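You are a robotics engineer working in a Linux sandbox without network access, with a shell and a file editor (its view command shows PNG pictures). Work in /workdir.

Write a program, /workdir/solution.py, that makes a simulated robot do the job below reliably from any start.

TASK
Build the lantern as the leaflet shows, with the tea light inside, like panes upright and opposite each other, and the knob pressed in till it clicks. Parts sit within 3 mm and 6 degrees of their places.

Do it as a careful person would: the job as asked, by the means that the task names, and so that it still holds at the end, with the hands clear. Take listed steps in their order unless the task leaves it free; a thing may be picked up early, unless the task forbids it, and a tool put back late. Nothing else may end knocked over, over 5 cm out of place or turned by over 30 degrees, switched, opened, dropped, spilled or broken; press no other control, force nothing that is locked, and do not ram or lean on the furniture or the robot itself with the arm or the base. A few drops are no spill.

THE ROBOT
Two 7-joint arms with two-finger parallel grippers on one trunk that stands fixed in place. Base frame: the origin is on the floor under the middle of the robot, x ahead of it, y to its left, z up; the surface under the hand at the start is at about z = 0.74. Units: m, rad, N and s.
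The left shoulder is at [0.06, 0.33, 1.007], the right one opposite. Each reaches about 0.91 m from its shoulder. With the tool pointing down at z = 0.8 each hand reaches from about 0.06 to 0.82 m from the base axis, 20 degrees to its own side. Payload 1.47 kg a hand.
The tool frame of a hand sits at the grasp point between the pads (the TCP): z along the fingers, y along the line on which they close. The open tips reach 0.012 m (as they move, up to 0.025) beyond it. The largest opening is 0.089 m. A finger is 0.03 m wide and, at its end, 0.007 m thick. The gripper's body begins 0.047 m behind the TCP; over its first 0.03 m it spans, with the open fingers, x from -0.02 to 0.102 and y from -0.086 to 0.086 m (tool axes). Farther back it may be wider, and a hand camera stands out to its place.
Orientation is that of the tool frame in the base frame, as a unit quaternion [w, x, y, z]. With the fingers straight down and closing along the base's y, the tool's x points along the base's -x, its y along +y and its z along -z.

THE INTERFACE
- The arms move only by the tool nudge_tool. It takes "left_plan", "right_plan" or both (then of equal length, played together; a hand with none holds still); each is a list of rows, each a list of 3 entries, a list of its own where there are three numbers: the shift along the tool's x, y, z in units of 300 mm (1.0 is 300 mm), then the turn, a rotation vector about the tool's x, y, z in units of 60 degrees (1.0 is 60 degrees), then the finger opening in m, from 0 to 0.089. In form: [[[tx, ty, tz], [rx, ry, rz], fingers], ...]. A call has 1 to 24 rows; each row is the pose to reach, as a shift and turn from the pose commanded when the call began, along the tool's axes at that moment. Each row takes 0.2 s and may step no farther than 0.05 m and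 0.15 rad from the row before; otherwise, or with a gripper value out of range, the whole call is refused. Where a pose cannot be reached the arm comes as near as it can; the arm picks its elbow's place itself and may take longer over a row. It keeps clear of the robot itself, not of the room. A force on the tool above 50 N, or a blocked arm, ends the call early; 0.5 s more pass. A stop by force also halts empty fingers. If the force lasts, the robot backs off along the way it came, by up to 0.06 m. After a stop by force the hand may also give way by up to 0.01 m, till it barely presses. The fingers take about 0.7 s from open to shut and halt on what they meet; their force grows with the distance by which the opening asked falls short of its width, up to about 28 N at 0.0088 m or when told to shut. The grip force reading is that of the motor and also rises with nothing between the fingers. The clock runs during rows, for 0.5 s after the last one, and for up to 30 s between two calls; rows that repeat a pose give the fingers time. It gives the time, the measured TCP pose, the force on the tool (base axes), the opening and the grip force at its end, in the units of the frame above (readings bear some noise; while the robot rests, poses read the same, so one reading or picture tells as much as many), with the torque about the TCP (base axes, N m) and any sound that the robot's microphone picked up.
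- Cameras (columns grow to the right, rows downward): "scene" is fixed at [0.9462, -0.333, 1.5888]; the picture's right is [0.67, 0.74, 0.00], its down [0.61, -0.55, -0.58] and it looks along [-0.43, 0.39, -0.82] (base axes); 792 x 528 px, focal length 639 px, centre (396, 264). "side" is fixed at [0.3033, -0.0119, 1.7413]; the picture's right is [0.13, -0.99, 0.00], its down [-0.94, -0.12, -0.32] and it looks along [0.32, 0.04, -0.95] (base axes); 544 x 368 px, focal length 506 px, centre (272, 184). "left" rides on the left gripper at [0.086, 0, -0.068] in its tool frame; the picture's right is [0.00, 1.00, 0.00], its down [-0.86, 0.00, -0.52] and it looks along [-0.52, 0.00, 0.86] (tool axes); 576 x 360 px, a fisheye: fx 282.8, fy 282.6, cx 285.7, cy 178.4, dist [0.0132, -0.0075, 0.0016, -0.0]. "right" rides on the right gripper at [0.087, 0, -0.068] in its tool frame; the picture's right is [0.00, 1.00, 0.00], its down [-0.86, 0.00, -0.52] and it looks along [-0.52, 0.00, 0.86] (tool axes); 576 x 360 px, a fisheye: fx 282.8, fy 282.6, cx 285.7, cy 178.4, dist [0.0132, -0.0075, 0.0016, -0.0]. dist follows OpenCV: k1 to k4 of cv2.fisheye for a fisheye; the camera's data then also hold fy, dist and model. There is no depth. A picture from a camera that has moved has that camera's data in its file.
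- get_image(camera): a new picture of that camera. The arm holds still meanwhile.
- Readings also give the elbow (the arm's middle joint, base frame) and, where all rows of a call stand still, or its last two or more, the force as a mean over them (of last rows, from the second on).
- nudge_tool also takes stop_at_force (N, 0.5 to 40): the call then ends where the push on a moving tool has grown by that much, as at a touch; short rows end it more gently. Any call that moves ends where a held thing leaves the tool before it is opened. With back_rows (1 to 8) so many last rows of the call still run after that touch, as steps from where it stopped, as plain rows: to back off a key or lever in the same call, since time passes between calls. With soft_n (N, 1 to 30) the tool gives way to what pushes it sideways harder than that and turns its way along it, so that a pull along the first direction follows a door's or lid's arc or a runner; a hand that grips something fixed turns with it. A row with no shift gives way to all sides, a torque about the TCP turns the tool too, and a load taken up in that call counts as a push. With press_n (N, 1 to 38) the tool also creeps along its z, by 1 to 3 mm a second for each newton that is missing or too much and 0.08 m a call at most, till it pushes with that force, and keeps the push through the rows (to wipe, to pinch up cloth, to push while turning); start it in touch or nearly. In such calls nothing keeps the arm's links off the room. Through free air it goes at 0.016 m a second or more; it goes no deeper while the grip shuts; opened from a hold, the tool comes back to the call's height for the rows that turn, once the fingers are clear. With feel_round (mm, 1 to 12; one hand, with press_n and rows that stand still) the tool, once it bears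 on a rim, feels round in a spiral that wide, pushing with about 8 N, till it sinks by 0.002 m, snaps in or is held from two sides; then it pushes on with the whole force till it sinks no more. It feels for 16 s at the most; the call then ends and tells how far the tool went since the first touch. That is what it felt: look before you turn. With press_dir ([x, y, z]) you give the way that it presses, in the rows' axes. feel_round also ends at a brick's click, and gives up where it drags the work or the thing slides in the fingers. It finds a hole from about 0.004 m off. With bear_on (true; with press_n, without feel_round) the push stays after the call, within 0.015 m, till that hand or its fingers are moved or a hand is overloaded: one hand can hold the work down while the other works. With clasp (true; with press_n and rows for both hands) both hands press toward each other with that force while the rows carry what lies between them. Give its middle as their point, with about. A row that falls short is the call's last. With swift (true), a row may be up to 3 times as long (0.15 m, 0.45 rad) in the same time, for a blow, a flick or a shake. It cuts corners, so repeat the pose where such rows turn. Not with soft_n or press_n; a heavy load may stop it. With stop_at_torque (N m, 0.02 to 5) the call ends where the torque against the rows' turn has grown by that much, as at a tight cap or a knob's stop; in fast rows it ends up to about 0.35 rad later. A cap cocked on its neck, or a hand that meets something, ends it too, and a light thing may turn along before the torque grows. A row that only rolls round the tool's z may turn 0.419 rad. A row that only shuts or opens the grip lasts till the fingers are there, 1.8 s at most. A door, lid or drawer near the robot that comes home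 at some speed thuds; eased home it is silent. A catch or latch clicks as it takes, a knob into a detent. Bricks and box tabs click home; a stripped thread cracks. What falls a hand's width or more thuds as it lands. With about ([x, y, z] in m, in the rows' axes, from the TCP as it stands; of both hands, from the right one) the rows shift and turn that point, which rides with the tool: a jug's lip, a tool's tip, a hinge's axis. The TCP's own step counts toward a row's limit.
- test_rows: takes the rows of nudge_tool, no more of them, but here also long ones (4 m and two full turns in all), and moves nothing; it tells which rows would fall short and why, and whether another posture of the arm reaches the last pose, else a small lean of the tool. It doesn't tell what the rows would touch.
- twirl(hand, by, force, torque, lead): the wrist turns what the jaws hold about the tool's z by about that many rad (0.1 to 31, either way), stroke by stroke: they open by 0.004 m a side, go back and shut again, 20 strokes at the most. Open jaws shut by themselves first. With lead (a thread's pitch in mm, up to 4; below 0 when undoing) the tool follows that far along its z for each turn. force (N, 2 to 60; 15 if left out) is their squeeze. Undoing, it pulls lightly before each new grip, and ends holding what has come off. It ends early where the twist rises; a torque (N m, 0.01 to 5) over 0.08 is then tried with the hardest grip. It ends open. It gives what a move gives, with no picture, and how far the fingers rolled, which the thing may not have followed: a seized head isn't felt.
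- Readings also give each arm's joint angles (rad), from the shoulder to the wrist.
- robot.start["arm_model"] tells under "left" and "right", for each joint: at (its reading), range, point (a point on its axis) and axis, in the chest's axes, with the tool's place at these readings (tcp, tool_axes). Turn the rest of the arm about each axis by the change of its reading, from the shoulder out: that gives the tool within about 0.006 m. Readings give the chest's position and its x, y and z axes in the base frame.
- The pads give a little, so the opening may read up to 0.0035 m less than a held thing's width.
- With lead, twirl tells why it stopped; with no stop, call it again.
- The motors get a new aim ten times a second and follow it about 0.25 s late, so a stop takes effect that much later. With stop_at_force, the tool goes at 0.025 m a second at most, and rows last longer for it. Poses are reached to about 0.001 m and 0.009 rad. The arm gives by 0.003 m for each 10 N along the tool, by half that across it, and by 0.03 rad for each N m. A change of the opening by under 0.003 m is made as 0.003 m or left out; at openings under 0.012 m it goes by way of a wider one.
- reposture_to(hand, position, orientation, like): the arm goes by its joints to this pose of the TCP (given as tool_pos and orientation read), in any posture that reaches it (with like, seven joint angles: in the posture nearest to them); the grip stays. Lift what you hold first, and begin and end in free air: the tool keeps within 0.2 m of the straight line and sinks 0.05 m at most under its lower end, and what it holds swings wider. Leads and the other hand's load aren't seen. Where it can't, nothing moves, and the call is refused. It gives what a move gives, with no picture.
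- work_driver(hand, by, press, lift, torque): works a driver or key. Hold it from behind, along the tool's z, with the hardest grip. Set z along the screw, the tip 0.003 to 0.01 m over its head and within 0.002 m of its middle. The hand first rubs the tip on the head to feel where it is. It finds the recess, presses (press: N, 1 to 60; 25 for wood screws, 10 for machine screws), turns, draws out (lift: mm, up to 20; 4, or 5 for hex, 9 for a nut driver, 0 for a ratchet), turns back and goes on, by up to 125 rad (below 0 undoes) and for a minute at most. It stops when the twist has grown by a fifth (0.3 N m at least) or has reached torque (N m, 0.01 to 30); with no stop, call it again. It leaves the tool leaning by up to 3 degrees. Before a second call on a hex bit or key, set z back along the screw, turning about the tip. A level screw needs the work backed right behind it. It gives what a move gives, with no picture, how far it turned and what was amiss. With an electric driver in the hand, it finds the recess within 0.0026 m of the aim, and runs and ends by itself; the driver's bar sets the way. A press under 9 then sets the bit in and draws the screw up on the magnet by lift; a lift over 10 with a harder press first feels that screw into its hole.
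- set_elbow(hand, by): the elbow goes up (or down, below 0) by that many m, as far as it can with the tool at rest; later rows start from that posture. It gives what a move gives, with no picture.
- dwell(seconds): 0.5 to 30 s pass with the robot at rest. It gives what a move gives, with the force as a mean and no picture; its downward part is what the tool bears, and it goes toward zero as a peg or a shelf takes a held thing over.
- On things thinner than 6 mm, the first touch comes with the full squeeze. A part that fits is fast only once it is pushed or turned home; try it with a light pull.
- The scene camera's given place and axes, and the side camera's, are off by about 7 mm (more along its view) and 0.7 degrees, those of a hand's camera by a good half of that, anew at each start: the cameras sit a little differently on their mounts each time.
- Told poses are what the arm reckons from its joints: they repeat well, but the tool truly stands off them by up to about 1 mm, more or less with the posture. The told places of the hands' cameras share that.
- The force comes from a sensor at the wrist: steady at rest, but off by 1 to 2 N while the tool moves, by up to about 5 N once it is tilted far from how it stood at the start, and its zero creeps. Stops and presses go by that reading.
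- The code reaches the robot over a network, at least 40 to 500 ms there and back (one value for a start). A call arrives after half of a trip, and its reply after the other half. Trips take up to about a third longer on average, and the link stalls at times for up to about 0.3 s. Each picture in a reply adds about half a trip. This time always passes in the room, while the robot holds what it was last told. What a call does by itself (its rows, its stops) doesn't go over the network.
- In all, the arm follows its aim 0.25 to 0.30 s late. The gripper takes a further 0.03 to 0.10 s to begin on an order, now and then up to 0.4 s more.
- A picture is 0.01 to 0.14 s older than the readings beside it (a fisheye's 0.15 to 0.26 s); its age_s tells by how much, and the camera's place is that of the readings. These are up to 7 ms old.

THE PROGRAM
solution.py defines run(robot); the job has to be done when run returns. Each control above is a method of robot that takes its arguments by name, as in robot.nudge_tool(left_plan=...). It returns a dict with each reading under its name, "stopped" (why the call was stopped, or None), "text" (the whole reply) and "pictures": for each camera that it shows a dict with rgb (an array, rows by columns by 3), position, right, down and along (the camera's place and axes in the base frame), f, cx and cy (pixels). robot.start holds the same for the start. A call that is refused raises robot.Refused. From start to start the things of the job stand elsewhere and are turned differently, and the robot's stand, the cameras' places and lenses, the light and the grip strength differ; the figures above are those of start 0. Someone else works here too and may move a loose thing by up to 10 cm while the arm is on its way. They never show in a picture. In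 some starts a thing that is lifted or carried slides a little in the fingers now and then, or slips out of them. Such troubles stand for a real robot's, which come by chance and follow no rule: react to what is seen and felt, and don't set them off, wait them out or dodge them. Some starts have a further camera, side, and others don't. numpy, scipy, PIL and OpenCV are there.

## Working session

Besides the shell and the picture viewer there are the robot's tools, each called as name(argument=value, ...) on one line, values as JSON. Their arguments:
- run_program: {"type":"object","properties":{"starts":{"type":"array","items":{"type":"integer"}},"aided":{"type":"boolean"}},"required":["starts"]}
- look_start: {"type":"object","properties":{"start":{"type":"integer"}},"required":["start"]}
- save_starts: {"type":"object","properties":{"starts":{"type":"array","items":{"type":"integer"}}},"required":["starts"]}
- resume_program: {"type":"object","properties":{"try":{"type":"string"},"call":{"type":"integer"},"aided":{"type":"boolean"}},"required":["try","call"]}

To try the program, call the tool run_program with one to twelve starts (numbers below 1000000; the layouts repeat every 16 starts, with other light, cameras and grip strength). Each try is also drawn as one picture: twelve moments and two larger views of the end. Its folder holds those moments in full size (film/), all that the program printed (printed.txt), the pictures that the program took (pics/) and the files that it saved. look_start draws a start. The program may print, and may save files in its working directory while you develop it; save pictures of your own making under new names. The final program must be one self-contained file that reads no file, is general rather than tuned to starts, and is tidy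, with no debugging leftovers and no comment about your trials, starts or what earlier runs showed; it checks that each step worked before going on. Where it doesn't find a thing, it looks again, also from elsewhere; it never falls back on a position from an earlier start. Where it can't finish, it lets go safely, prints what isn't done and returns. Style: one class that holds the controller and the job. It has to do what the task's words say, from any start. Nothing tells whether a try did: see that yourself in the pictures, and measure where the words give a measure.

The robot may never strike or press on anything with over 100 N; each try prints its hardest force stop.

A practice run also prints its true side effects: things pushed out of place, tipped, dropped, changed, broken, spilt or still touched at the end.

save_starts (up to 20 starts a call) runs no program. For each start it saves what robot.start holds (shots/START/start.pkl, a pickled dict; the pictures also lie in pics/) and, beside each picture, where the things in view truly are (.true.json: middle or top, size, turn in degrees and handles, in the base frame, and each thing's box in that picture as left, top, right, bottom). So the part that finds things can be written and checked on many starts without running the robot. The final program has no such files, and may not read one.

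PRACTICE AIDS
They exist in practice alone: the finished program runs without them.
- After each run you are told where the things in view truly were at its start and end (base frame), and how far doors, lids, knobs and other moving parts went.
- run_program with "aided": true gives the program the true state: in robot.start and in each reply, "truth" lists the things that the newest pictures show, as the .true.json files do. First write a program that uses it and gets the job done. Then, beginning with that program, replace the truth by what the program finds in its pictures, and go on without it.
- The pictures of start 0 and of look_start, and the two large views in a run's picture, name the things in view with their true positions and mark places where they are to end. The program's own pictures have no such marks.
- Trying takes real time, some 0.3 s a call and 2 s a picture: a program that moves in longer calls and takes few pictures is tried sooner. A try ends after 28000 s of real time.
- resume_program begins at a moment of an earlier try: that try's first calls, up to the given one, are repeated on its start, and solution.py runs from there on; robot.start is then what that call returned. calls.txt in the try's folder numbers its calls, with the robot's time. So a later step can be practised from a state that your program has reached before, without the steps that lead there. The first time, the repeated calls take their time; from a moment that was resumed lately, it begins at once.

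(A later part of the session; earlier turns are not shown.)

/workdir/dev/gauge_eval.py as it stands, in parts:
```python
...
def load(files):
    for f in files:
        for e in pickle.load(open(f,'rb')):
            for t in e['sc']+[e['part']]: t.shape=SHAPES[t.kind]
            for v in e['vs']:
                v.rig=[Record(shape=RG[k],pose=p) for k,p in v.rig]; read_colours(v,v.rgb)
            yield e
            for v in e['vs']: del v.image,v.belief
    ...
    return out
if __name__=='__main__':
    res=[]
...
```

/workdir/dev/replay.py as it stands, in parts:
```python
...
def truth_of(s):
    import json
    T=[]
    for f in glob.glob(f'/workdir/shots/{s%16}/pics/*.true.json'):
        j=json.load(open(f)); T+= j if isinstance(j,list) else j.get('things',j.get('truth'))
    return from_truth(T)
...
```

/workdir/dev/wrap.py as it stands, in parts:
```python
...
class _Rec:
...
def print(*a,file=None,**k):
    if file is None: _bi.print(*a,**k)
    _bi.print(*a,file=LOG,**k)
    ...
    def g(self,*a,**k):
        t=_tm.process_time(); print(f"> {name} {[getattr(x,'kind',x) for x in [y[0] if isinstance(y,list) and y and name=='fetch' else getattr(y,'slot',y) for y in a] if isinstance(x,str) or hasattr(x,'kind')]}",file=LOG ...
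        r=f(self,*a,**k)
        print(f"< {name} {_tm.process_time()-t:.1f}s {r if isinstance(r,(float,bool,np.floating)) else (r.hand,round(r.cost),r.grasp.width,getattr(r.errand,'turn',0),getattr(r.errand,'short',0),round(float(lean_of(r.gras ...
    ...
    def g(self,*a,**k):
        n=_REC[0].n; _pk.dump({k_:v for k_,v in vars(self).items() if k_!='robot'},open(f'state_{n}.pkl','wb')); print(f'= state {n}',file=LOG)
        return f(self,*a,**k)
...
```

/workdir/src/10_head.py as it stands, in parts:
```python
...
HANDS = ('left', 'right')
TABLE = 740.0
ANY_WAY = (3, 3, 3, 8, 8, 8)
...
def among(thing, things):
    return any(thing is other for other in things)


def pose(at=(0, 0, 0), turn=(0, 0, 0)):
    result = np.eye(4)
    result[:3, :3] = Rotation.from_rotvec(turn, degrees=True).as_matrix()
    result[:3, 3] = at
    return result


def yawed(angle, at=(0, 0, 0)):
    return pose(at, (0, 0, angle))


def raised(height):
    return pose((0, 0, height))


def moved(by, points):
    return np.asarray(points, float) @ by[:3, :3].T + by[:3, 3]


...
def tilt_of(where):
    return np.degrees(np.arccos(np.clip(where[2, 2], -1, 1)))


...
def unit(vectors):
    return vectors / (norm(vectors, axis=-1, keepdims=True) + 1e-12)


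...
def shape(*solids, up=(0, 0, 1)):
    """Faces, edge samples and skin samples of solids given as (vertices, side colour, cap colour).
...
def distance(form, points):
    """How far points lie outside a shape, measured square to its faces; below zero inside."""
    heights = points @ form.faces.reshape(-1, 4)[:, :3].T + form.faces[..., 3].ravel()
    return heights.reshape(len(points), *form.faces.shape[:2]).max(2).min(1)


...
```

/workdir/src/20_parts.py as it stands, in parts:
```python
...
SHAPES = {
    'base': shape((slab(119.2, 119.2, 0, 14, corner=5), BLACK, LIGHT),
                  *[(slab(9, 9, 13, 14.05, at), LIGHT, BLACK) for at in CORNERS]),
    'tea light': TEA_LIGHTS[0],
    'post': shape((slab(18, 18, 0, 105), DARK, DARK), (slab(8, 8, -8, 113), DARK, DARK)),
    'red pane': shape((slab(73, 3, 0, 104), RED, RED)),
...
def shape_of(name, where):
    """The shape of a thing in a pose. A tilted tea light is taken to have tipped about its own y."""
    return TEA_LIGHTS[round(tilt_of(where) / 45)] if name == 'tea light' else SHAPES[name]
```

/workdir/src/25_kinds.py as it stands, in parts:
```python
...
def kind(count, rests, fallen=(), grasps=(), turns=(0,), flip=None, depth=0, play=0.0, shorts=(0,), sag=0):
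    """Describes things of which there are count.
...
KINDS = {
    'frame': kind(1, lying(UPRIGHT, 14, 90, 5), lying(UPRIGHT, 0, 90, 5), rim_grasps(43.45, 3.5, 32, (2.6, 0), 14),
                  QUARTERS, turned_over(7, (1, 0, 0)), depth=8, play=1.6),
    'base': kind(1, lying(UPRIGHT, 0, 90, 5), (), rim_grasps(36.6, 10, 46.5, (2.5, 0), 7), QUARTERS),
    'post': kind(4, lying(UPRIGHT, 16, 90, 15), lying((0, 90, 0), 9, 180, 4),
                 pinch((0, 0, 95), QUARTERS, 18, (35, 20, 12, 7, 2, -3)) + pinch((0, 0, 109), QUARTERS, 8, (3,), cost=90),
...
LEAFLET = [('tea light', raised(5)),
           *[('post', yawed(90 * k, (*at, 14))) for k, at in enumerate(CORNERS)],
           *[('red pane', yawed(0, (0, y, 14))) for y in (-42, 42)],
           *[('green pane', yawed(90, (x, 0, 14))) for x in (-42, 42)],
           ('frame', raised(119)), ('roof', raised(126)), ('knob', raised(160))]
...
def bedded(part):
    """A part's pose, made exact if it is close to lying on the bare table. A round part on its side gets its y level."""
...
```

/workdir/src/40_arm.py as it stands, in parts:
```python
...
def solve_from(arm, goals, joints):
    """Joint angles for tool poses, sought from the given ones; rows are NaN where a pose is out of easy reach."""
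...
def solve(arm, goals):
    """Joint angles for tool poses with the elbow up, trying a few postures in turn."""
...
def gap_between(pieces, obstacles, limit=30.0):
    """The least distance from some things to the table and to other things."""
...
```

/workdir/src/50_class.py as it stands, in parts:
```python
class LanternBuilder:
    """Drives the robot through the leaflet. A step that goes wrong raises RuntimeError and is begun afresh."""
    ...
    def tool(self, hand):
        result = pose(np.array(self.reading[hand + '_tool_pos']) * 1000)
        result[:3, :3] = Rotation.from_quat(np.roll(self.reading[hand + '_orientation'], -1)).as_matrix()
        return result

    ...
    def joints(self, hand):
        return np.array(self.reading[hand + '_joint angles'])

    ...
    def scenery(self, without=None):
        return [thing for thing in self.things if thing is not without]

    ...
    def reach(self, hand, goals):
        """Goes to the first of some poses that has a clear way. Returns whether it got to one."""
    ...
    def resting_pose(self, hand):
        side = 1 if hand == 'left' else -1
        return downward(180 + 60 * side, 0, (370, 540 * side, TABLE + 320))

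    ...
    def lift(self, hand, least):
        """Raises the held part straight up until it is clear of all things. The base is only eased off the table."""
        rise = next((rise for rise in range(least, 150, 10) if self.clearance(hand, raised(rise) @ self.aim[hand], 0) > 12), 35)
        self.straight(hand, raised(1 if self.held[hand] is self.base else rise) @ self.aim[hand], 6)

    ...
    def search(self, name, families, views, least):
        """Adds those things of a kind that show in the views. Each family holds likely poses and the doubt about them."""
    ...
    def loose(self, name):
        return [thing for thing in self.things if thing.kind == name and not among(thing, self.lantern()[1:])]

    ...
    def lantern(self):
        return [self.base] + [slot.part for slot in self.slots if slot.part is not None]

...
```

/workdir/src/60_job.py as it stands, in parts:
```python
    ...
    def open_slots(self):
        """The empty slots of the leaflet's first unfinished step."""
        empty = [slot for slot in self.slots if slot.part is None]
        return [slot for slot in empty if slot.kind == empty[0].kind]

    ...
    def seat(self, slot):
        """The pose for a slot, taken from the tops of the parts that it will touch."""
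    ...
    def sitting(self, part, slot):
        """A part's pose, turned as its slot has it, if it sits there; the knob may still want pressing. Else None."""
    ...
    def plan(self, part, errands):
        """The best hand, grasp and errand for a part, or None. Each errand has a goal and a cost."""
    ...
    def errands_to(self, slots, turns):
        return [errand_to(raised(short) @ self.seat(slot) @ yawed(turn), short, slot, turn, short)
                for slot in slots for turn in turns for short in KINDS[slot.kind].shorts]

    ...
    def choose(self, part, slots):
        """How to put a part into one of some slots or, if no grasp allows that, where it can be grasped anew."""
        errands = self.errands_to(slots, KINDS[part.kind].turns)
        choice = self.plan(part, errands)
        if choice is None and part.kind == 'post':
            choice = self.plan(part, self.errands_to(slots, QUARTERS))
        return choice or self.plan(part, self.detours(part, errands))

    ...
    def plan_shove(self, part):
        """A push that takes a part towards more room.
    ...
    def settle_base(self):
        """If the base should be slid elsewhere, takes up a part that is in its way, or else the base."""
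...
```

View /workdir/view/a.png

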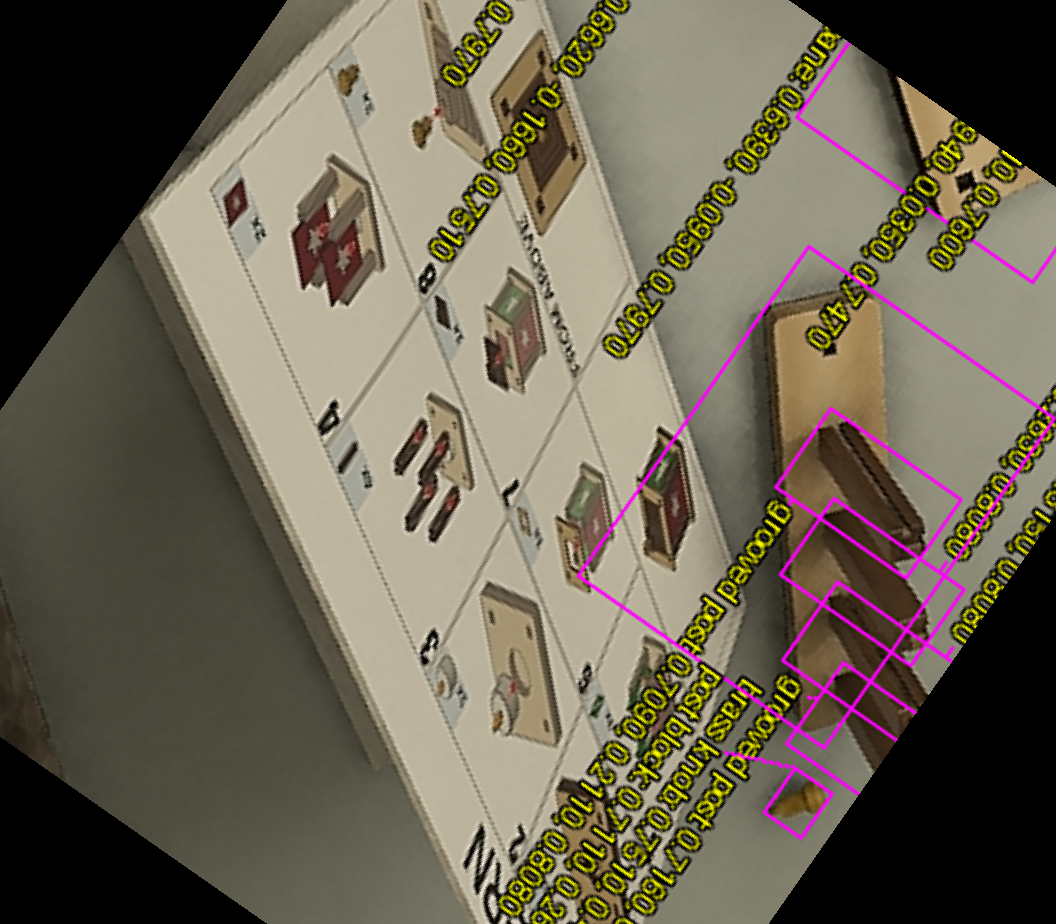

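```bash
cd /workdir; which gcc g++ cc clang tcc; python -c "import numba" 2>&1; python -V; cat dev/story.sh; for r in runs/02[3456]*; do echo "== $r"; bash dev/story.sh ${r#runs/} | cut -c1-700; done
```

```text
Traceback (most recent call last):
  File "<string>", line 1, in <module>
    import numba
ModuleNotFoundError: No module named 'numba'
Python 3.13.15
#!/bin/bash
# story.sh RUN : one-line story of a run
awk '/^#[0-9]+ /{n=substr($1,2)} /^< plan/{p=$0; sub(/< plan [0-9.]*s /,"",p); next} /^> take /{print n":"$0 p; next} /^DROP|^Setback|^placed|^> straighten|^> shove|^> set_down|^< insert .*False|^CRASH|^Not done|^The lantern/{print n":"$0}' /workdir/runs/$1/log.txt | sed -e "s/Setback: the //; s/placed \([a-z ]*\) \[.*/OK/; s/ out of the fingers//; s/'//g; s/, /,/g; s/> take \[\([a-z ]*\)\]/\1/; s/< insert.*False/miss/; s/is not where it was seen/NOTSEEN/; s/could not be grasped as it lay/NOGRASP/; s/(left,/(L/; s/(right,/(R/; s/DROP (.*/DROP/; s/> //" | awk -F: '{k=$2; if(k==last){c++} else {if(NR>1)printf "%s%s; ",prev,(c>1?" x"c:""); prev=$0; last=k; c=1}} END{print prev}'
== runs/023_start63
50:base(L0,46.5,0,0,0,0); 56:set_down [left]; 70:frame(L1,32,0,0,0,0); 87:lantern NOTSEEN.; 109:frame(L1,32,0,0,0,0); 121:lantern NOTSEEN.; 121:set_down [left]; 139:frame(L2,32,90,0,0,0); 152:lantern NOTSEEN. x2; 156:set_down [left]; 157:frame slipped.; 179:frame(L2,32,90,0,0,0); 196:lantern NOTSEEN.; 222:roof(R1,26,90,0,0,0); 239:placed roof 0.94 [ 1.5 -1.1  0.4]; 245:knob(L89,18,0,0,21,21); 253:set_down [left]; 270:knob(R56,18,45,0,1,80); 304:placed knob 0.78 [ 0.9 -1.6  3.7]; 319:The lantern is built.
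== runs/023_start64
50:frame(L1,32,0,0,0,0); 68:lantern NOTSEEN.; 95:roof(L1,26,0,0,0,0); 118:placed roof 0.84 [-2.8  0.6 -2.5]; 125:knob(L170,18,45,0,9,70); 159:placed knob 0.79 [-3.8  1.1  1.2]; 173:The lantern is built.
== runs/023_start65
48:frame(L1,32,270,0,0,0); 66:placed frame 0.92 [ 0.4 -0.4 -0.7]; 72:roof(R1,26,270,0,0,0); 88:placed roof 0.95 [ 0.8 -0.8 -0.7]; 96:knob(L54,18,255,0,9,70); 134:placed knob 0.86 [ 0.6 -0.9  2.8]; 144:knob(L4,18,255,0,2,10); 186:placed knob 0.63 [3.8 0.3 1.2]; 199:The lantern is built.
== runs/023_start66
51:frame(R1,32,90,0,0,0); 71:lantern NOTSEEN.; 97:roof(L1,26,90,0,0,0); 118:placed roof 0.96 [ 0.6 -0.3 -0.6]; 124:knob(L53,18,330,0,1,80); 124:left hand has no clear way.; 142:knob(L59,18,30,0,1,80); 142:left hand has no clear way.; 160:knob(L57,18,330,0,9,70); 192:placed knob 0.91 [0.1 0.6 3.2]; 216:The lantern is built.
== runs/023_start69
50:frame(L1,32,270,0,0,0); 67:lantern NOTSEEN.; 95:roof(R1,26,270,0,0,0); 112:placed roof 0.97 [-1.   0.4  1.1]; 118:knob(L60,18,345,0,1,80); 152:placed knob 0.9 [-1.7  0.8  4.3]; 167:The lantern is built.
== runs/023_start74
51:base(R2,46.5,0,0,0,0); 58:set_down [right]; 59:base slipped.; 75:base(L3,46.5,0,0,0,0); 84:set_down [left]; 85:base slipped.; 101:base NOTSEEN. x8; 216:Not done: frame,roof,knob,click of the knob.
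== runs/024_start72
52:tea light(L0,38,0,0,0,0); 57:tea light NOTSEEN.; 74:tea light(L1,38,30,0,0,0); 93:placed tea light 0.79 [-0.1 -0.3 -0.8]; 98:post(L1,18,0,0,0,0); 116:placed post 0.93 [0.1 0.3 0.1]; 122:post(L1,18,0,0,0,0); 130:post slipped.; 146:post(L2,18,0,0,0,0); 169:placed post 0.96 [-0.4  0.2  0. ]; 174:post(L3,18,0,0,0,0); 198:placed post 0.91 [-0.3 -0.9  0.4]; 203:post(L2,18,0,0,0,0); 225:placed post 0.91 [-0.   0.5 -0. ]; 232:red pane(R23,3,180,22,2,0); 250:placed red pane 0.39 [ 0.6 -0.7 -0.3]; 256:red pane(R23,3,180,22,1,0); 277:placed red pane 0.55 [2.  0.6 3.9]; 287:red pane(L22,3,180,22,1,0); 290:red pane NOTSEEN.; 313:post(L3,18,0,0,8,0); 325:lantern NOTSEEN.; 346:placed post 0.85 [ 0.1 -0.
== runs/024_start73
49:tea light(L137,38,345,0,15,15); 71:placed tea light 0.8 [ 0.7  0.4 -0.7]; 78:post(L1,18,0,0,0,0); 99:placed post 0.91 [-0.3 -0.  -1.4]; 105:post(L1,18,0,0,0,0); 126:placed post 0.96 [ 0.2  0.5 -0.3]; 132:post(L2,18,0,0,1,0); 152:placed post 0.9 [-0.1 -0.1  0.8]; 157:post(L4,18,0,0,0,0); 176:placed post 0.95 [-0.5  0.6 -0.1]; 183:red pane(R23,3,0,22,2,0); 205:placed red pane 0.71 [-1.3 -1.1  0.5]; 210:red pane(R23,3,0,22,0,0); 228:placed red pane 0.56 [0.5 1.  0.3]; 233:green pane(R23,3,0,22,0,0); 255:placed green pane 0.89 [ 0.3 -0.4  0.2]; 261:green pane(R28,3,0,22,0,0); 280:placed green pane 0.75 [1.  0.2 0.3]; 285:frame(L1,32,90,0,0,0); 306:placed frame 0.74 [ 0.4 -0.9  0.1]; 311:roof(
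== runs/024_start74
51:roof(L1,26,0,0,0,0); 59:set_down [left]; 75:base(R2,46.5,0,0,0,0); 83:set_down [right]; 97:tea light(L0,38,285,0,0,0); 118:placed tea light 0.78 [ 0.5 -0.5 -0.8]; 123:post(L1,18,0,0,0,0); 140:placed post 0.93 [-0.1  0.   0.4]; 145:post(L1,18,0,0,0,0); 164:placed post 0.92 [-0.8 -0.2 -0.3]; 169:post(L2,18,0,0,0,0); 186:placed post 0.94 [-0.9 -0.5  0.2]; 191:post(L2,18,0,0,0,0); 199:post slipped.; 228:shove [post]; 237:post NOGRASP.; 266:post(L118,18,0,0,30,60); 285:placed post 0.93 [-0.6  0.4 -0.2]; 291:red pane(R23,3,0,22,2,0); 311:placed red pane 0.68 [-1.8  0.5  0.2]; 316:red pane(R23,3,0,22,2,0); 335:placed red pane 0.58 [-1.5 -0.2  0.5]; 340:green pane(R25,3,0,22,2,0); 358:placed gree
== runs/024_start75
52:tea light(R1,38,315,0,0,0); 55:tea light NOTSEEN.; 71:tea light(R1,38,330,0,0,0); 89:placed tea light 0.87 [ 0.7 -0.7 -0.6]; 94:post(L1,18,0,0,0,0); 114:placed post 0.92 [-0.3 -0.4  0.2]; 119:post(L1,18,0,0,0,0); 137:placed post 0.92 [ 0.3 -0.5  0.3]; 142:post(L2,18,0,0,0,0); 161:placed post 0.9 [ 0.2 -0.5  0.3]; 166:post(L3,18,0,0,0,0); 189:placed post 0.98 [-0.6 -0.7  0.7]; 195:red pane(R23,3,0,22,2,0); 213:placed red pane 0.45 [-0.2 -0.4  0.7]; 218:red pane(R23,3,0,22,2,0); 237:placed red pane 0.48 [-0.7  1.2  0.9]; 242:green pane(R25,3,0,22,2,0); 266:placed green pane 0.75 [ 1.4 -0.2  0.3]; 273:green pane(R25,3,0,22,1,0); 294:placed green pane 0.8 [0.3 1.2 0.3]; 300:frame(L1,32,0,0,0,
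== runs/024_start76
52:tea light(R2,38,345,0,0,0); 70:placed tea light 0.73 [-0.1  0.2 -0.2]; 75:post(L1,18,0,0,0,0); 96:placed post 0.93 [ 0.3 -0.2  0.6]; 104:post(L1,18,0,0,0,0); 124:placed post 0.87 [-0.1 -0.1  0.7]; 129:post(L3,18,0,0,0,0); 149:placed post 0.82 [-0.6 -0.2  0.8]; 154:post(L1,18,0,0,0,0); 175:placed post 0.96 [-0.4 -0.2  0.6]; 181:red pane(R24,3,0,22,2,0); 205:placed red pane 0.67 [-0.1  0.8  0.6]; 211:red pane(R24,3,0,22,2,0); 230:placed red pane 0.62 [ 0.1 -0.1 -0.3]; 237:green pane(R23,3,180,22,0,0); 255:placed green pane 0.56 [-0.5  1.6 -0.3]; 260:green pane(R23,3,180,22,0,0); 278:placed green pane 0.72 [0.6 0.2 1.3]; 283:frame(L1,32,270,0,0,0); 300:placed frame 0.75 [-1.1 -0.8  0.8]; 305
== runs/024_start77
51:tea light(L1,38,315,0,0,0); 70:placed tea light 0.76 [-0.5  0.3 -0.7]; 75:post(L1,18,0,0,0,0); 91:post slipped.; 136:post(L55,18,0,0,0,90); 145:post slipped.; 165:post(L66,18,0,0,20,70); 193:placed post 0.91 [-0.1  0.   0.4]; 198:post(L1,18,0,0,0,0); 218:placed post 0.94 [-0.2  0.4  0.3]; 223:post(L1,18,0,0,0,0); 241:placed post 0.97 [-0.1 -0.2  0.6]; 246:post(L3,18,0,0,0,0); 297:placed post 0.89 [-0.7 -0.1  0.3]; 303:red pane(R23,3,0,22,1,0); 326:placed red pane 0.57 [-0.2 -0.5  0. ]; 332:red pane(R24,3,180,22,1,0); 351:placed red pane 0.49 [-0.3 -0.3  1.4]; 357:green pane(R25,3,180,22,2,0); 376:placed green pane 0.71 [ 0.4 -0.1 -0.9]; 382:green pane(R27,3,180,22,1,0); 403:placed green p
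== runs/024_start78
51:base(L1,46.5,0,0,0,0); 58:set_down [left]; 73:tea light(L0,38,300,0,0,0); 90:placed tea light 0.76 [ 0.1 -0.5 -0.9]; 99:post(L1,18,0,0,0,0); 120:placed post 0.92 [-0.2  0.2  0. ]; 128:post(L1,18,0,0,0,0); 146:placed post 0.93 [ 0.1  0.3 -0.8]; 151:post(L3,18,0,0,0,0); 181:placed post 0.92 [-0.2 -0.4  0.4]; 186:post(L2,18,0,0,0,0); 204:placed post 0.93 [-0.4  0.2  0.4]; 209:red pane(R23,3,0,22,1,0); 217:red pane slipped.; 238:post(L69,18,0,0,4,0); 247:fingers did not close on the post.; 270:post(L20,18,0,0,6,0); 280:fingers did not close on the post.; 303:post(L42,18,0,0,12,10); 311:fingers did not close on the post.; 332:post(L46,18,0,0,7,0); 340:fingers did not close on the post.; 370:po
== runs/024_start79
50:base(L0,46.5,0,0,0,0); 57:set_down [left]; 70:tea light(R1,38,30,0,0,0); 98:placed tea light 0.48 [-1.7  0.7  2. ]; 112:post(L2,18,0,0,0,0); 133:placed post 0.93 [ 0.1 -0.1 -0.1]; 139:post(L1,18,0,0,0,0); 158:placed post 0.93 [-0.3 -0.6  0.2]; 168:post(L4,18,0,0,0,0); 199:placed post 0.92 [-0.3 -0.5  0.1]; 204:post(L5,18,0,0,0,0); 225:placed post 0.92 [ 0.  -0.4  0.4]; 230:red pane(L30,3,180,22,10,10); 253:placed red pane 0.79 [ 0.1 -0.8  0.7]; 259:red pane(R30,3,180,22,10,10); 283:placed red pane 0.6 [-0.8  0.3  0.3]; 288:green pane(R27,3,180,22,1,0); 311:placed green pane 0.69 [ 0.2 -0.8 -0. ]; 317:green pane(R24,3,180,22,1,0); 341:placed green pane 0.44 [ 0.3  1.2 -1.9]; 347:frame(L1,3
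== runs/025_start80
50:tea light(L1,38,345,0,0,0); 54:tea light NOTSEEN.; 70:tea light(R1,38,0,0,0,0); 90:OK; 96:post(L1,18,0,0,0,0); 103:DROP; 104:post slipped.; 126:post(L72,18,0,0,0,90); 149:OK; 149:CRASH AttributeError("types.SimpleNamespace object has no attribute kind") [build:1674,advance:1636,put:1581,confirm_lantern:1163,plumb:1146,fit:1748]
== runs/025_start81
49:tea light(L1,38,270,0,0,0); 56:DROP; 57:tea light slipped.; 139:Setback: no tea light is to be seen. x9; 794:Not done: tea light,post,post,post,post,red pane,red pane,green pane,green pane,frame,roof,knob,click of the knob.
== runs/025_start88
52:tea light(L1,38,345,0,0,0); 60:DROP; 61:tea light slipped.; 104:OK; 111:post(L1,18,0,0,0,0); 133:OK; 133:CRASH AttributeError("types.SimpleNamespace object has no attribute kind") [build:1674,advance:1636,put:1581,confirm_lantern:1163,plumb:1146,fit:1748]
== runs/025_start89
50:tea light(L146,38,0,0,15,15); 56:DROP; 57:tea light slipped.; 82:post NOTSEEN.; 95:tea light NOTSEEN.; 112:tea light(L135,38,75,0,15,15); 132:OK; 143:post(L1,18,0,0,1,0); 152:post slipped.; 177:post(L70,18,0,0,0,90); 202:OK; 202:CRASH AttributeError("types.SimpleNamespace object has no attribute kind") [build:1674,advance:1636,put:1581,confirm_lantern:1163,plumb:1146,fit:1748]
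== runs/026_start81
49:tea light(L1,38,285,0,0,0); 67:OK; 72:post(L1,18,0,0,0,0); 99:OK; 105:post(L1,18,0,0,0,0); 113:post slipped.; 138:post(L88,18,0,0,10,80); 161:OK; 166:post(L2,18,0,0,0,0); 188:OK; 193:post(L4,18,0,0,0,0); 202:post slipped.; 224:post(L121,18,0,0,30,60); 246:OK; 252:red pane(L28,3,0,22,1,0); 258:DROP; 283:OK; 283:straighten [post]; 298:red pane(L31,3,0,22,10,10); 305:DROP; 306:red pane slipped.; 329:red pane(R113,73,180,22,31,0); 370:red pane NOTSEEN.; 386:red pane(L29,3,0,22,8,0); 390:red pane NOTSEEN.; 412:shove [green pane]; 412:green pane NOGRASP.; 433:shove [green pane]; 433:green pane NOGRASP.; 455:shove [green pane]; 455:green pane NOGRASP.; 456:Not done: red pane,green pane,green pan
== runs/026_start82
51:tea light(L2,38,0,0,0,0); 71:OK; 77:post(L1,18,0,0,0,0); 83:DROP; 84:post slipped.; 102:post(L4,18,0,0,0,0); 127:OK; 135:post(L1,18,0,0,0,0); 157:OK; 165:post(L4,18,0,0,0,0); 185:OK; 190:post(L8,18,0,0,10,10); 214:OK; 219:red pane(R24,3,0,22,2,0); 226:DROP; 227:red pane slipped.; 250:shove [red pane]; 250:red pane NOGRASP.; 271:shove [red pane]; 271:red pane NOGRASP.; 292:shove [red pane]; 292:red pane NOGRASP.; 313:shove [red pane]; 313:red pane NOGRASP.; 334:shove [red pane]; 334:red pane NOGRASP.; 335:Not done: red pane,red pane,green pane,green pane,frame,roof,knob,click of the knob.which: no gcc in (/usr/local/sbin:/usr/local/bin:/usr/sbin:/usr/bin:/sbin:/bin)
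which: no g++ in (/usr/local/sbin:/usr/local/bin:/usr/sbin:/usr/bin:/sbin:/bin)
which: no cc in (/usr/local/sbin:/usr/local/bin:/usr/sbin:/usr/bin:/sbin:/bin)
which: no clang in (/usr/local/sbin:/usr/local/bin:/usr/sbin:/usr/bin:/sbin:/bin)
which: no tcc in (/usr/local/sbin:/usr/local/bin:/usr/sbin:/usr/bin:/sbin:/bin)
```

```bash
cd /workdir; cat dev/t7.py dev/t_common.py
```

```text
from replay import *
for s in map(int,sys.argv[1:]):
    st=pickle.load(open(f'/workdir/shots/{s}/start.pkl','rb')); b=LanternBuilder(Fake(st))
    b.things=truth_of(s)
    for t in b.things: t.doubt=None
    b.base=[t for t in b.things if t.kind=='base'][0]
    out=f'{s}: base {b.base.pose[:2,3].round()}'
    b.examine=lambda p:[]
    def take(part,c,views):
        global out
        out+=f' [{part.kind} -> {c.errand.goal[:2,3].round()} {turn_of(inv(part.pose)@c.errand.goal)[2]:.0f} {c.hand[0]}{c.cost:.0f}]'; part.pose=c.errand.goal
    b.take=take; t0=time.time()
    for _ in range(5):
        if not b.settled: b.settle_base()
    out+=f' {time.time()-t0:.0f}s'
    for sl in b.slots:
        name=sl.kind
        if not b.loose(name): out+=f' {name}:unseen'; part=b.new_thing(name,None,None); c=None
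        else:
            part=min(b.loose(name),key=lambda thing:min(b.stretch(h,thing.pose[:3,3]) for h in HANDS)); c=1
        goals=b.errands_to(b.open_slots(),KINDS[name].turns)
        if c:
            c=b.plan(part,goals)
            out+=f' {name[:2]}:'+(f'{c.hand[0]}{c.cost:.0f}/{lean_of(c.grasp.start@c.grasp.tool):.0f}/{c.grasp.width:.0f}' if c else 'NONE')
        x=(c.errand if c else goals[0]).slot; x.part=part; part.pose=b.base.pose@x.pose
    print(out,f'{time.time()-t0:.0f}s',flush=True)
import sys,pickle,glob,time,os
import numpy as np, cv2
np.set_printoptions(precision=2,suppress=True,linewidth=220)
def loadsrc(g,upto='99'):
    exec(compile(''.join(open(f).read() for f in sorted(glob.glob('/workdir/src/[0-9]*.py')) if os.path.basename(f)[:2]<=upto),'core','exec'),g)
loadsrc(globals(),os.environ.get('UPTO','99'))
NAMES={'lantern base':'base','grooved post':'post','battery tea light':'tea light','red star pane':'red pane','green tree pane':'green pane','top frame':'frame','lantern roof':'roof','brass knob':'knob','frame rest':'frame rest','post block':'post block','pane block':'pane block'}
def from_truth(T):
    out=[]
    for t in T:
        k=NAMES.get(t['name'])
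        if not k: continue
        f=SHAPES[k]; c=np.array(t['centre'])*1000
        P=yawed(t['yaw'],c)
        if k=='knob': P=P@pose(turn=(0,t['tilt'],0))
        P=P@pose(-f.middle)
        if any(o.kind==k and norm(o.pose[:3,3]-P[:3,3])<8 for o in out): continue
        out.append(Record(kind=k,shape=f,pose=P,t=t))
    return out
def rawview(f,h=None):
    r=pickle.load(open(f,'rb')); h,pic=list(r['pictures'].items())[0]
    told=np.eye(4); told[:3,:3]=Rotation.from_matrix(np.column_stack([pic['right'],pic['down'],pic['along']])).as_matrix(); told[:3,3]=np.array(pic['position'])*1000
    fx=os.path.dirname(f)+f'/fix_{h}.npy'; x=np.load(fx) if os.path.exists(fx) else np.zeros(6)
    return Record(told=told,pose=told@pose(x[:3]*1000,np.degrees(x[3:])),focal=np.array([pic['f'],pic['fy']]),centre=np.array([pic['cx'],pic['cy']]),lens=np.r_[np.array(pic['dist'])[::-1],1],rgb=pic['rgb'],r=r,hand=h)
def overlay(v,things,sc=3,crop=None,rgb=None):
    im=(255*((v.rgb if rgb is None else rgb)[:,:,::-1]/255.)**0.7).astype(np.uint8); im=cv2.resize(im,None,fx=sc,fy=sc,interpolation=cv2.INTER_CUBIC)
    for t in things:
        P=moved(t.pose,t.shape.edges[:,:3]); d=P-v.pose[:3,3]; dep,_=cast(things,v.pose[:3,3],unit(d))
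        for u in project(v,P[dep>norm(d,axis=1)-0.5]):
            if abs(u).max()<2000: cv2.circle(im,tuple(np.round((u+0.5)*sc-0.5).astype(int).tolist()),1,(255,255,0),-1)
    if crop is not None:
        c=(project(v,np.array(crop[0],float))*sc).astype(int); r=crop[1]
        im=cv2.getRectSubPix(im,(2*r,2*r),tuple(map(float,c)))
    return im
def mont(ims,cols,out='/workdir/view/a.png'):
    H=max(i.shape[0] for i in ims);W=max(i.shape[1] for i in ims); rows=(len(ims)+cols-1)//cols
    o=np.zeros((rows*H,cols*W,3),np.uint8)
    for k,i in enumerate(ims): o[(k//cols)*H:(k//cols)*H+i.shape[0],(k%cols)*W:(k%cols)*W+i.shape[1]]=i
    cv2.imwrite(out,o)
def fullview(f,nofix=False):
    v=rawview(f); st=v.r['state']; h=v.hand
    if nofix: v.pose=v.told.copy()
    q=st[h+'_orientation']; tool=pose(np.array(st[h+'_tool_pos'])*1000); tool[:3,:3]=Rotation.from_quat(q,scalar_first=True).as_matrix()
    v.tool=tool; v.rig=gripper(tool,st[h+'_width']*1000,False); read_colours(v,v.rgb); return v
PAL=np.array([(80,200,255),(20,60,140),(0,0,255),(0,200,0),(255,255,255),(0,255,255),(90,90,90),(120,0,120)],float)
def classpic(v):
    B=v.belief.copy(); B[...,PLAIN]-=B[...,WHITE]; im=np.clip(B@PAL,0,255).astype(np.uint8); im[v.hidden]=im[v.hidden]//2+np.array([100,30,0],np.uint8); return im
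def alltruth(d):
    T0=pickle.load(open(d+'truth.pkl','rb'))
    for f in glob.glob(d+'s[lr]*.pkl')+glob.glob(d+'c[lr]*.pkl'): T0+=pickle.load(open(f,'rb')).get('truth',[])
    return from_truth(T0)
```

```bash
cd /workdir; for r in runs/0*; do [ -f $r/log.txt ] || continue; awk -v R=${r#runs/} '/^> take /{n++; k=$0} /^DROP/{d=1} /slipped/{ if(!d) s=s" "n":"$3$4; d=0} END{if(n>0)print R, "lifts="n, s}' $r/log.txt; done
```

```text
010_start3 lifts=10 
011_start10 lifts=4 
011_start3 lifts=5 
012_start10 lifts=8 
014_start37 lifts=2 
014_start48 lifts=2 
015_start48 lifts=3 
016_start37 lifts=2 
016_start48 lifts=1  1:tealight
017_start37 lifts=12 
017_start48 lifts=12 
018_start37 lifts=1 
019_start37 lifts=1 
020_start37 lifts=1 
021_start54 lifts=11 
021_start57 lifts=13  4:postslipped 11:frameslipped
021_start58 lifts=12 
021_start63 lifts=13 
022_start64 lifts=12 
022_start65 lifts=14 
022_start66 lifts=52 
022_start67 lifts=12 
022_start68 lifts=12 
022_start69 lifts=16 
022_start70 lifts=14 
022_start71 lifts=13 
023_start63 lifts=8  4:frameslipped
023_start64 lifts=3 
023_start65 lifts=4 
023_start66 lifts=5 
023_start69 lifts=3 
023_start74 lifts=2  1:baseslipped 2:baseslipped
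024_start72 lifts=16  4:postslipped
024_start73 lifts=12 
024_start74 lifts=15  7:postslipped
024_start75 lifts=13 
024_start76 lifts=13  11:roofslipped
024_start77 lifts=14  2:postslipped 3:postslipped
024_start78 lifts=15  7:redpane
024_start79 lifts=14  11:frameslipped
025_start80 lifts=4 
025_start81 lifts=1 
025_start88 lifts=2 
025_start89 lifts=4  3:postslipped
026_start81 lifts=11  3:postslipped 6:postslipped
026_start82 lifts=7 
```

```bash
cd /workdir; for r in 021_start57 024_start76 024_start77 024_start79 024_start72 024_start75; do echo "== $r"; bash dev/story.sh $r | cut -c560-1500; done; for r in runs/022*; do tail -2 $r/printed.txt | head -1; done
```

```text
== 021_start57
ed green pane 0.85 [0.9 2.3 0.5]; 273:green pane(R28,3,0,22,0,0); 294:placed green pane 0.59 [-2.1 -0.1  1.1]; 299:frame(L1,32,90,0,0,0); 306:frame slipped.; 322:frame(R4,32,90,0,9,0); 342:placed frame 0.76 [0.3 0.3 0.3]; 347:roof(R1,26,90,0,0,0); 367:placed roof 0.95 [0.8 0.6 0.1]; 373:knob cannot be grasped. x8; 494:Not done: knob,click of the knob.
== 024_start76
een pane(R23,3,180,22,0,0); 278:placed green pane 0.72 [0.6 0.2 1.3]; 283:frame(L1,32,270,0,0,0); 300:placed frame 0.75 [-1.1 -0.8  0.8]; 305:roof(R1,26,0,0,0,0); 313:roof slipped.; 328:roof(R4,26,0,0,0,0); 345:placed roof 0.89 [-0.9 -0.7 -0.5]; 350:knob(R52,18,195,0,1,80); 481:knob does not go in.; 534:placed knob 0.68 [-1.3 -0.8  4.4]; 553:The lantern is built.
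== 024_start77
.3  1.4]; 357:green pane(R25,3,180,22,2,0); 376:placed green pane 0.71 [ 0.4 -0.1 -0.9]; 382:green pane(R27,3,180,22,1,0); 403:placed green pane 0.77 [ 0.7 -1.1  1.6]; 403:Setback: no post is to be seen.; 424:frame(R1,32,0,0,0,0); 443:placed frame 0.74 [-0.2  1.4  0.4]; 448:roof(R1,26,0,0,0,0); 469:placed roof 0.95 [0.  1.8 0.2]; 474:knob(L55,18,285,0,1,80); 508:placed knob 0.88 [0.6 1.8 4.3]; 531:The lantern is built.
== 024_start79
); 311:placed green pane 0.69 [ 0.2 -0.8 -0. ]; 317:green pane(R24,3,180,22,1,0); 341:placed green pane 0.44 [ 0.3  1.2 -1.9]; 347:frame(L1,32,0,0,0,0); 354:frame slipped.; 370:frame(L2,32,90,0,0,0); 388:placed frame 0.72 [ 0.9  0.3 -0.3]; 393:roof(R1,26,90,0,0,0); 410:placed roof 0.83 [ 0.3  0.6 -0.3]; 415:knob(L55,18,75,0,1,80); 451:placed knob 0.77 [0.7 3.5 2.5]; 472:The lantern is built.
== 024_start72
.6 3.9]; 287:red pane(L22,3,180,22,1,0); 290:red pane NOTSEEN.; 313:post(L3,18,0,0,8,0); 325:lantern NOTSEEN.; 346:placed post 0.85 [ 0.1 -0.3 -1.1]; 355:post(R94,8,0,0,9,0); 359:post NOTSEEN.; 382:post(L96,8,0,0,9,0); 403:placed post 0.64 [-0.3  0.2  0.8]; 414:post NOTSEEN.; 436:post(R51,18,0,0,13,10); 464:placed post 0.4 [-0.7  0.5  5. ]; 474:post(L32,18,0,0,0,0); 482:left hand has no clear way.; 492:set_down [left]; 507:post(L3,18,0,0,0,0); 586:post does not go in. x2; 690:set_down [left]; 690:left hand has no clear way.; 701:set_down [left]; 701:left hand has no clear way.; 712:set_down [left]; 712:left hand has no clear way.; 723:set_down [left]; 723:left hand has no clear way.; 734:set_down [left]; 734:left hand has no clear way.; 745:set_down [left]; 745:left hand has no clear way.; 745:set_down [left]; 746:Not done: post,post,red pane,green pane,green pane,frame,roof,knob,click of the knob.
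== 024_start75
 266:placed green pane 0.75 [ 1.4 -0.2  0.3]; 273:green pane(R25,3,0,22,1,0); 294:placed green pane 0.8 [0.3 1.2 0.3]; 300:frame(L1,32,0,0,0,0); 317:placed frame 0.83 [-0.5 -0.4 -0.3]; 323:roof(R1,26,90,0,0,0); 341:placed roof 0.96 [-0.8 -1.  -0.4]; 347:knob(R43,18,270,0,25,50); 381:placed knob 0.82 [-0.6 -0.7  0.7]; 391:The lantern is built.
Not done: knob, click of the knob.
The lantern is built.
Not done: knob, click of the knob.
The lantern is built.
The lantern is built.
Not done: knob, click of the knob.
The lantern is built.
The lantern is built.
```

```bash
mkdir -p /workdir/dev/drops; cat > /workdir/dev/dropsim.py <<'E'
# offline: where do parts come to rest when they fall on their way?  dropsim.py LAYOUT...
from replay import *
class Kin:
    Refused=ValueError
    def __init__(s,start): s.start=start; s.r=dict(start); s.r['stopped']=None; s.r['text']=''; s.trail=[]; s.b=None; s.hold=None
    def put(s,h,tool,j=None):
        arm=s.b.arms[h]
        if j is None: j=solve(arm,tool[None])[0]
        s.r=dict(s.r); s.r[h+'_tool_pos']=(tool[:3,3]/1000).tolist(); s.r[h+'_orientation']=Rotation.from_matrix(tool[:3,:3]).as_quat(scalar_first=True).tolist()
        if np.isfinite(j).all(): s.r[h+'_joint angles']=j.tolist()
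        s.b.reading=s.r
    def nudge_tool(s,left_plan=None,right_plan=None,**k):
        h='left' if left_plan else 'right'; a=s.b.aim[h]
        for t,r,w in left_plan or right_plan:
            T=a@pose(np.array(t)*300,np.array(r)*60); s.put(h,T,solve_from(s.b.arms[h],T[None],s.b.joints(h)[None])[0]); s.trail.append(T)
        s.r[h+'_width']=max(w,s.hold or 0)
        return s.r
def builder(s):
    st=pickle.load(open(f'/workdir/shots/{s}/start.pkl','rb')); k=Kin(st); b=LanternBuilder(k); k.b=b
    for h in HANDS: k.put(h,b.resting_pose(h)); b.aim[h]=b.tool(h)
    return b,k
def sdf(things,low,high,step=1.5):
    ax=[np.arange(a,c,step,dtype=np.float32) for a,c in zip(low,high)]; D=np.broadcast_to(ax[2]-TABLE,[len(a) for a in ax]).copy()
    D[ax[0]<350]=np.maximum(D[ax[0]<350],(350-ax[0][ax[0]<350])[:,None,None])
    for t in things:
        P=moved(t.pose,t.shape.skin); sl=[slice(*np.searchsorted(a,(P[:,k].min()-8,P[:,k].max()+8))) for k,a in enumerate(ax)]
        G=np.stack(np.meshgrid(*[a[x] for a,x in zip(ax,sl)],indexing='ij'),-1)
        if G.size:
            Q=moved(inv(t.pose),G.reshape(-1,3)); d=np.concatenate([distance(t.shape,Q[i:i+40000]) for i in range(0,len(Q),40000)])
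            D[tuple(sl)]=np.minimum(D[tuple(sl)],d.reshape(G.shape[:3]))
    return D,np.array(low,float),step
def body(name):
    f=SHAPES[name]; r=np.random.default_rng(0); V=r.uniform(f.low,f.high,(20000,3)); V=V[distance(f,V)<0]; c=V.mean(0); V=V-c
    I=np.eye(3)*(V**2).sum(1).mean()-V.T@V/len(V)
    if name.endswith('pane'): return np.array([(x,0,z) for x in np.linspace(-35,35,17) for z in np.linspace(1.5,102.5,24)])-c,1.5,c,I
    return (f.skin-0.8*f.normals)[:700]-c,0.8,c,I
def fall(name,poses,vels,field,T=1.3,dt=0.0004,mu=0.45):
    D,low,step=field; P,rad,c,I=body(name); Ii=inv(I); n=len(poses); R=poses[:,:3,:3].copy(); x=poses[:,:3,3]+R@c; v=vels.copy()
    w=np.random.default_rng(1).normal(size=(n,3))*0.7; size=np.array(D.shape); st=np.array([size[1]*size[2],size[2],1]); Df=D.ravel(); P=P.astype(np.float32)
    corner=np.array(list(itertools.product((0,1),repeat=3)))
    for it in range(int(T/dt)):
        if it%4==0:
            W=P@R.transpose(0,2,1).astype(np.float32)+x[:,None].astype(np.float32); g=np.clip(((W-low.astype(np.float32))/step+0.5).astype(np.int32),0,size-2)
            bi,pi=np.nonzero(Df[g@st]<rad+1.3+4*dt*(norm(v,axis=1)+60*norm(w,axis=1))[:,None])
        v[:,2]-=9810*dt
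        if len(bi):
            r=np.einsum('nij,nj->ni',R[bi],P[pi]); g=np.clip((r+x[bi]-low)/step,0,size-1.001); g0=g.astype(int); f=g-g0
            C=Df[(g0@st)[:,None]+corner@st].reshape(-1,2,2,2); wx,wy,wz=[np.stack([1-f[:,k],f[:,k]],1) for k in range(3)]
            Cz=(C*wz[:,None,None]).sum(3); Cy=(Cz*wy[:,None]).sum(2); d=(Cy*wx).sum(1)-rad; m=d<0
            if m.any():
                N=unit(np.stack([Cy[:,1]-Cy[:,0],((Cz[:,:,1]-Cz[:,:,0])*wx).sum(1),(((C[...,1]-C[...,0])*wy[:,None]).sum(2)*wx).sum(1)],1)[m])
                b_,r,d=bi[m],r[m],-d[m]; share=d/np.bincount(b_,d,n)[b_]; share=0.5*share+0.5/np.bincount(b_,minlength=n)[b_]
                Iw=R@Ii@R.transpose(0,2,1); u=v[b_]+np.cross(w[b_],r); un=(u*N).sum(1); rn=np.cross(r,N)
                me=1/(1+np.einsum('ni,nij,nj->n',rn,Iw[b_],rn))
                jn=np.maximum(0,(0.07*np.minimum(d,1.5)/dt-0.55*un))*me*share
                ut=u-un[:,None]*N; s=norm(ut,axis=1)+1e-9; rt=np.cross(r,ut/s[:,None]); mt=1/(1+np.einsum('ni,nij,nj->n',rt,Iw[b_],rt))
                J=jn[:,None]*N-(np.minimum(mu*jn,1.2*s*mt*share)/s)[:,None]*ut; L=np.cross(r,J)
                v+=np.stack([np.bincount(b_,J[:,k],n) for k in range(3)],1); w+=np.einsum('nij,nj->ni',Iw,np.stack([np.bincount(b_,L[:,k],n) for k in range(3)],1))
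                w[np.unique(b_)]*=1-3*dt
        x+=v*dt; R=Rotation.from_rotvec(w*dt).as_matrix()@R
    out=np.tile(np.eye(4),(n,1,1)); out[:,:3,:3]=R; out[:,:3,3]=x-R@c
    return out,norm(v,axis=1)
def freeze(b): return pickle.dumps({k:v for k,v in vars(b).items() if k not in('robot','examine','take')})
def thaw(s,blob):
    b,k=builder(s); b.__dict__.update(pickle.loads(blob))
    for h in HANDS: k.put(h,b.resting_pose(h)); b.aim[h]=b.tool(h); k.r[h+'_width']=0.089
    for t in b.things: t.shape=shape_of(t.kind,t.pose); t.doubt=ANY_WAY if t.doubt==ANY_WAY else t.doubt
    return b,k
if __name__=='__main__':
  for s in map(int,sys.argv[1:]):
    b,k=builder(s); b.things=truth_of(s); rng=np.random.default_rng(s)
    for t in b.things: t.doubt=(3,3,.5,.3,.3,8)
    b.base=[t for t in b.things if t.kind=='base'][0]
    b.examine=lambda p:[]
    def take(part,c,views): part.pose=c.errand.goal
    b.take=take
    for _ in range(5):
        if not b.settled: b.settle_base()
    res=[]
    for i,sl in enumerate(b.slots):
        t0=time.time(); name=sl.kind; spec=KINDS[name]
        if not b.loose(name): print(s,name,'unseen'); break
        part=min(b.loose(name),key=lambda t:norm((t.pose-b.base.pose)[:2,3])); c=b.plan(part,b.errands_to(b.open_slots(),spec.turns))
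        if c is None: print(s,name,'no plan'); break
        h=c.hand; part.pose=c.grasp.start; k.put(h,part.pose@c.grasp.tool); b.aim[h]=b.tool(h); part.grip=inv(c.grasp.tool); part.width=c.grasp.width; k.hold=part.width/1000; k.r[h+'_width']=k.hold
        if spec.sag: b.homes.append((spec,part.pose))
        b.held[h]=part; b.jaws[h]=0; k.trail=[]; b.lift(h,35); k.trail+=k.trail[-1:]*6
        ok=b.reach(h,[raised(spec.depth+spec.sag+20)@b.seat(c.errand.slot)@yawed(c.errand.turn)@inv(part.grip)]); k.trail+=k.trail[-1:]*2
        tr=np.array(k.trail)@part.grip; b.held[h]=None; k.hold=None; k.put(h,b.resting_pose(h)); b.aim[h]=b.tool(h); b.jaws[h]=89.; k.r[h+'_width']=.089
        if i in (0,2,4,5,6,7,8,9,10,11):
            ix=rng.integers(3,len(tr)-1,8); V=(tr[ix+1]-tr[ix])[:,:3,3]/0.2; P=np.array([raised(-spec.sag*rng.random())@tr[j] for j in ix])
            for p,j in zip(P,ix):
                if gap_between([Record(shape=part.shape,pose=p)],b.scenery(part),2)<1: p[:]=tr[j]
            keep=[gap_between([Record(shape=part.shape,pose=p)],b.scenery(part),2)>0.5 for p in P]; P,V=P[keep],V[keep]
            if len(P):
                lo=np.r_[np.maximum(P[:,:2,3].min(0)-170,(320,-700)),TABLE-12]; hi=np.r_[P[:,:2,3].max(0)+170,TABLE+200]
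                out,sp=fall(name,P,V,sdf(b.scenery(part),lo,hi))
                res.append(dict(s=s,i=i,blob=freeze(b),index=[j for j,t in enumerate(b.things) if t is part][0],poses=out,speed=sp,start=P))
                print(s,i,name,ok,f'{time.time()-t0:.0f}s',' '.join(f'{tilt_of(p):.0f}/{moved(p,part.shape.middle)[2]-TABLE:.0f}'+('*' if x>15 else '') for p,x in zip(out,sp)),flush=True)
        c.errand.slot.part=part; part.pose=b.base.pose@c.errand.slot.pose; part.shape=SHAPES[name]
    pickle.dump(res,open(f'/workdir/dev/drops/{s}.pkl','wb'))
E
cd /workdir/dev; OMP_NUM_THREADS=1 timeout 550 python dropsim.py 0
```

```text
0 0 tea light True 4s 0/35 0/35 0/21 0/21 0/21 0/21 0/21 0/21
0 2 post True 4s 1/77 98/18 90/10 0/77 43/62 85/29 46/60 100/18
0 4 post True 4s 1/77 90/10 90/10 90/10 90/10 0/75 98/17 90/10
0 5 red pane True 4s 27/69 98/22 105/47 97/9 97/23 95/9 90/26 34/66
0 6 red pane True 5s 31/67 90/24 90/24 100/14 90/24 90/33 90/24 34/66
0 7 green pane True 4s 27/69 90/24 90/120 31/67 146/77 31/67 113/24 90/24
0 8 green pane True 6s 105/15 90/24 90/24 91/124 90/24 106/15 90/24 105/15
0 9 frame True 4s 0/18 0/18 0/18 5/129 4/128 180/4 0/131 0/131
0 10 roof True 4s 0/21 0/21 0/21 0/141 0/21 0/141 0/21 0/141
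0 11 knob True 4s 80/7 78/7 77/7 80/8 78/7 80/8 78/7 78/7
```

```bash
cd /workdir/dev; export OMP_NUM_THREADS=1 OPENBLAS_NUM_THREADS=1; (python dropsim.py 1 2 3 4 5 6 7 8 > /tmp/d1.txt 2>&1 &) ; timeout 570 python dropsim.py 9 10 11 12 13 14 15 > /tmp/d2.txt 2>&1; sleep 20; grep -v True /tmp/d1.txt /tmp/d2.txt | cut -c1-150; ls drops
cat > /workdir/dev/coverage.py <<'E'
# coverage.py KINDREGEX LAYOUT... : what does the planner make of the fallen parts?
from dropsim import *
import re,collections
def cases(rx,layouts):
    for s in layouts:
        if not os.path.exists(f'/workdir/dev/drops/{s}.pkl'): continue
        for e in pickle.load(open(f'/workdir/dev/drops/{s}.pkl','rb')):
            if not re.search(rx,LEAFLET[e['i']][0]): continue
            for j,p in enumerate(e['poses']):
                if moved(p,SHAPES[LEAFLET[e['i']][0]].middle)[2]<TABLE-3: continue
                yield f"{s}.{e['i']}.{j}",e,p
def setup(e,p):
    b,k=thaw(e['s'],e['blob']); part=b.things[e['index']]; part.pose=p; part.doubt=ANY_WAY; part.pose=bedded(part); part.shape=shape_of(part.kind,part.pose); return b,k,part
def case(id_):
    s,i,j=map(int,id_.split('.')); e=[e for e in pickle.load(open(f'/workdir/dev/drops/{s}.pkl','rb')) if e['i']==i][0]; return setup(e,e['poses'][j])
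def where(b,part):
    m=moved(part.pose,part.shape.middle); pts=moved(part.pose,part.shape.skin)
    on=sorted({t.kind+('*' if among(t,b.lantern()) else '') for t in b.scenery(part) if distance(t.shape,moved(inv(t.pose),pts)).min()<2.5})
    return f"tilt {tilt_of(part.pose):.0f} z {m[2]-TABLE:.0f} on {','.join(on)}"
if __name__=='__main__':
    C=collections.Counter()
    for id_,e,p in cases(sys.argv[1],map(int,sys.argv[2:])):
        b,k,part=setup(e,p); t0=time.time(); slots=b.open_slots()
        if any(b.sitting(part,sl) is not None for sl in slots): r='sits'
        else:
            c=b.choose(part,slots)
            r=('direct' if c.errand.slot else 'detour') if c else 'shove' if b.plan_shove(part) else 'NONE'
            if c: r+=f' {c.cost:.0f} w{c.grasp.width:.0f}'
        C[part.kind[-4:],r.split()[0]]+=1
        print(id_,part.kind,r,'|',where(b,part),f'{time.time()-t0:.0f}s',flush=True)
    print(sorted(C.items()))
E
```

```text
/tmp/d1.txt:6 knob no plan
0.pkl
1.pkl
10.pkl
11.pkl
12.pkl
13.pkl
14.pkl
15.pkl
2.pkl
3.pkl
4.pkl
5.pkl
6.pkl
7.pkl
9.pkl
```

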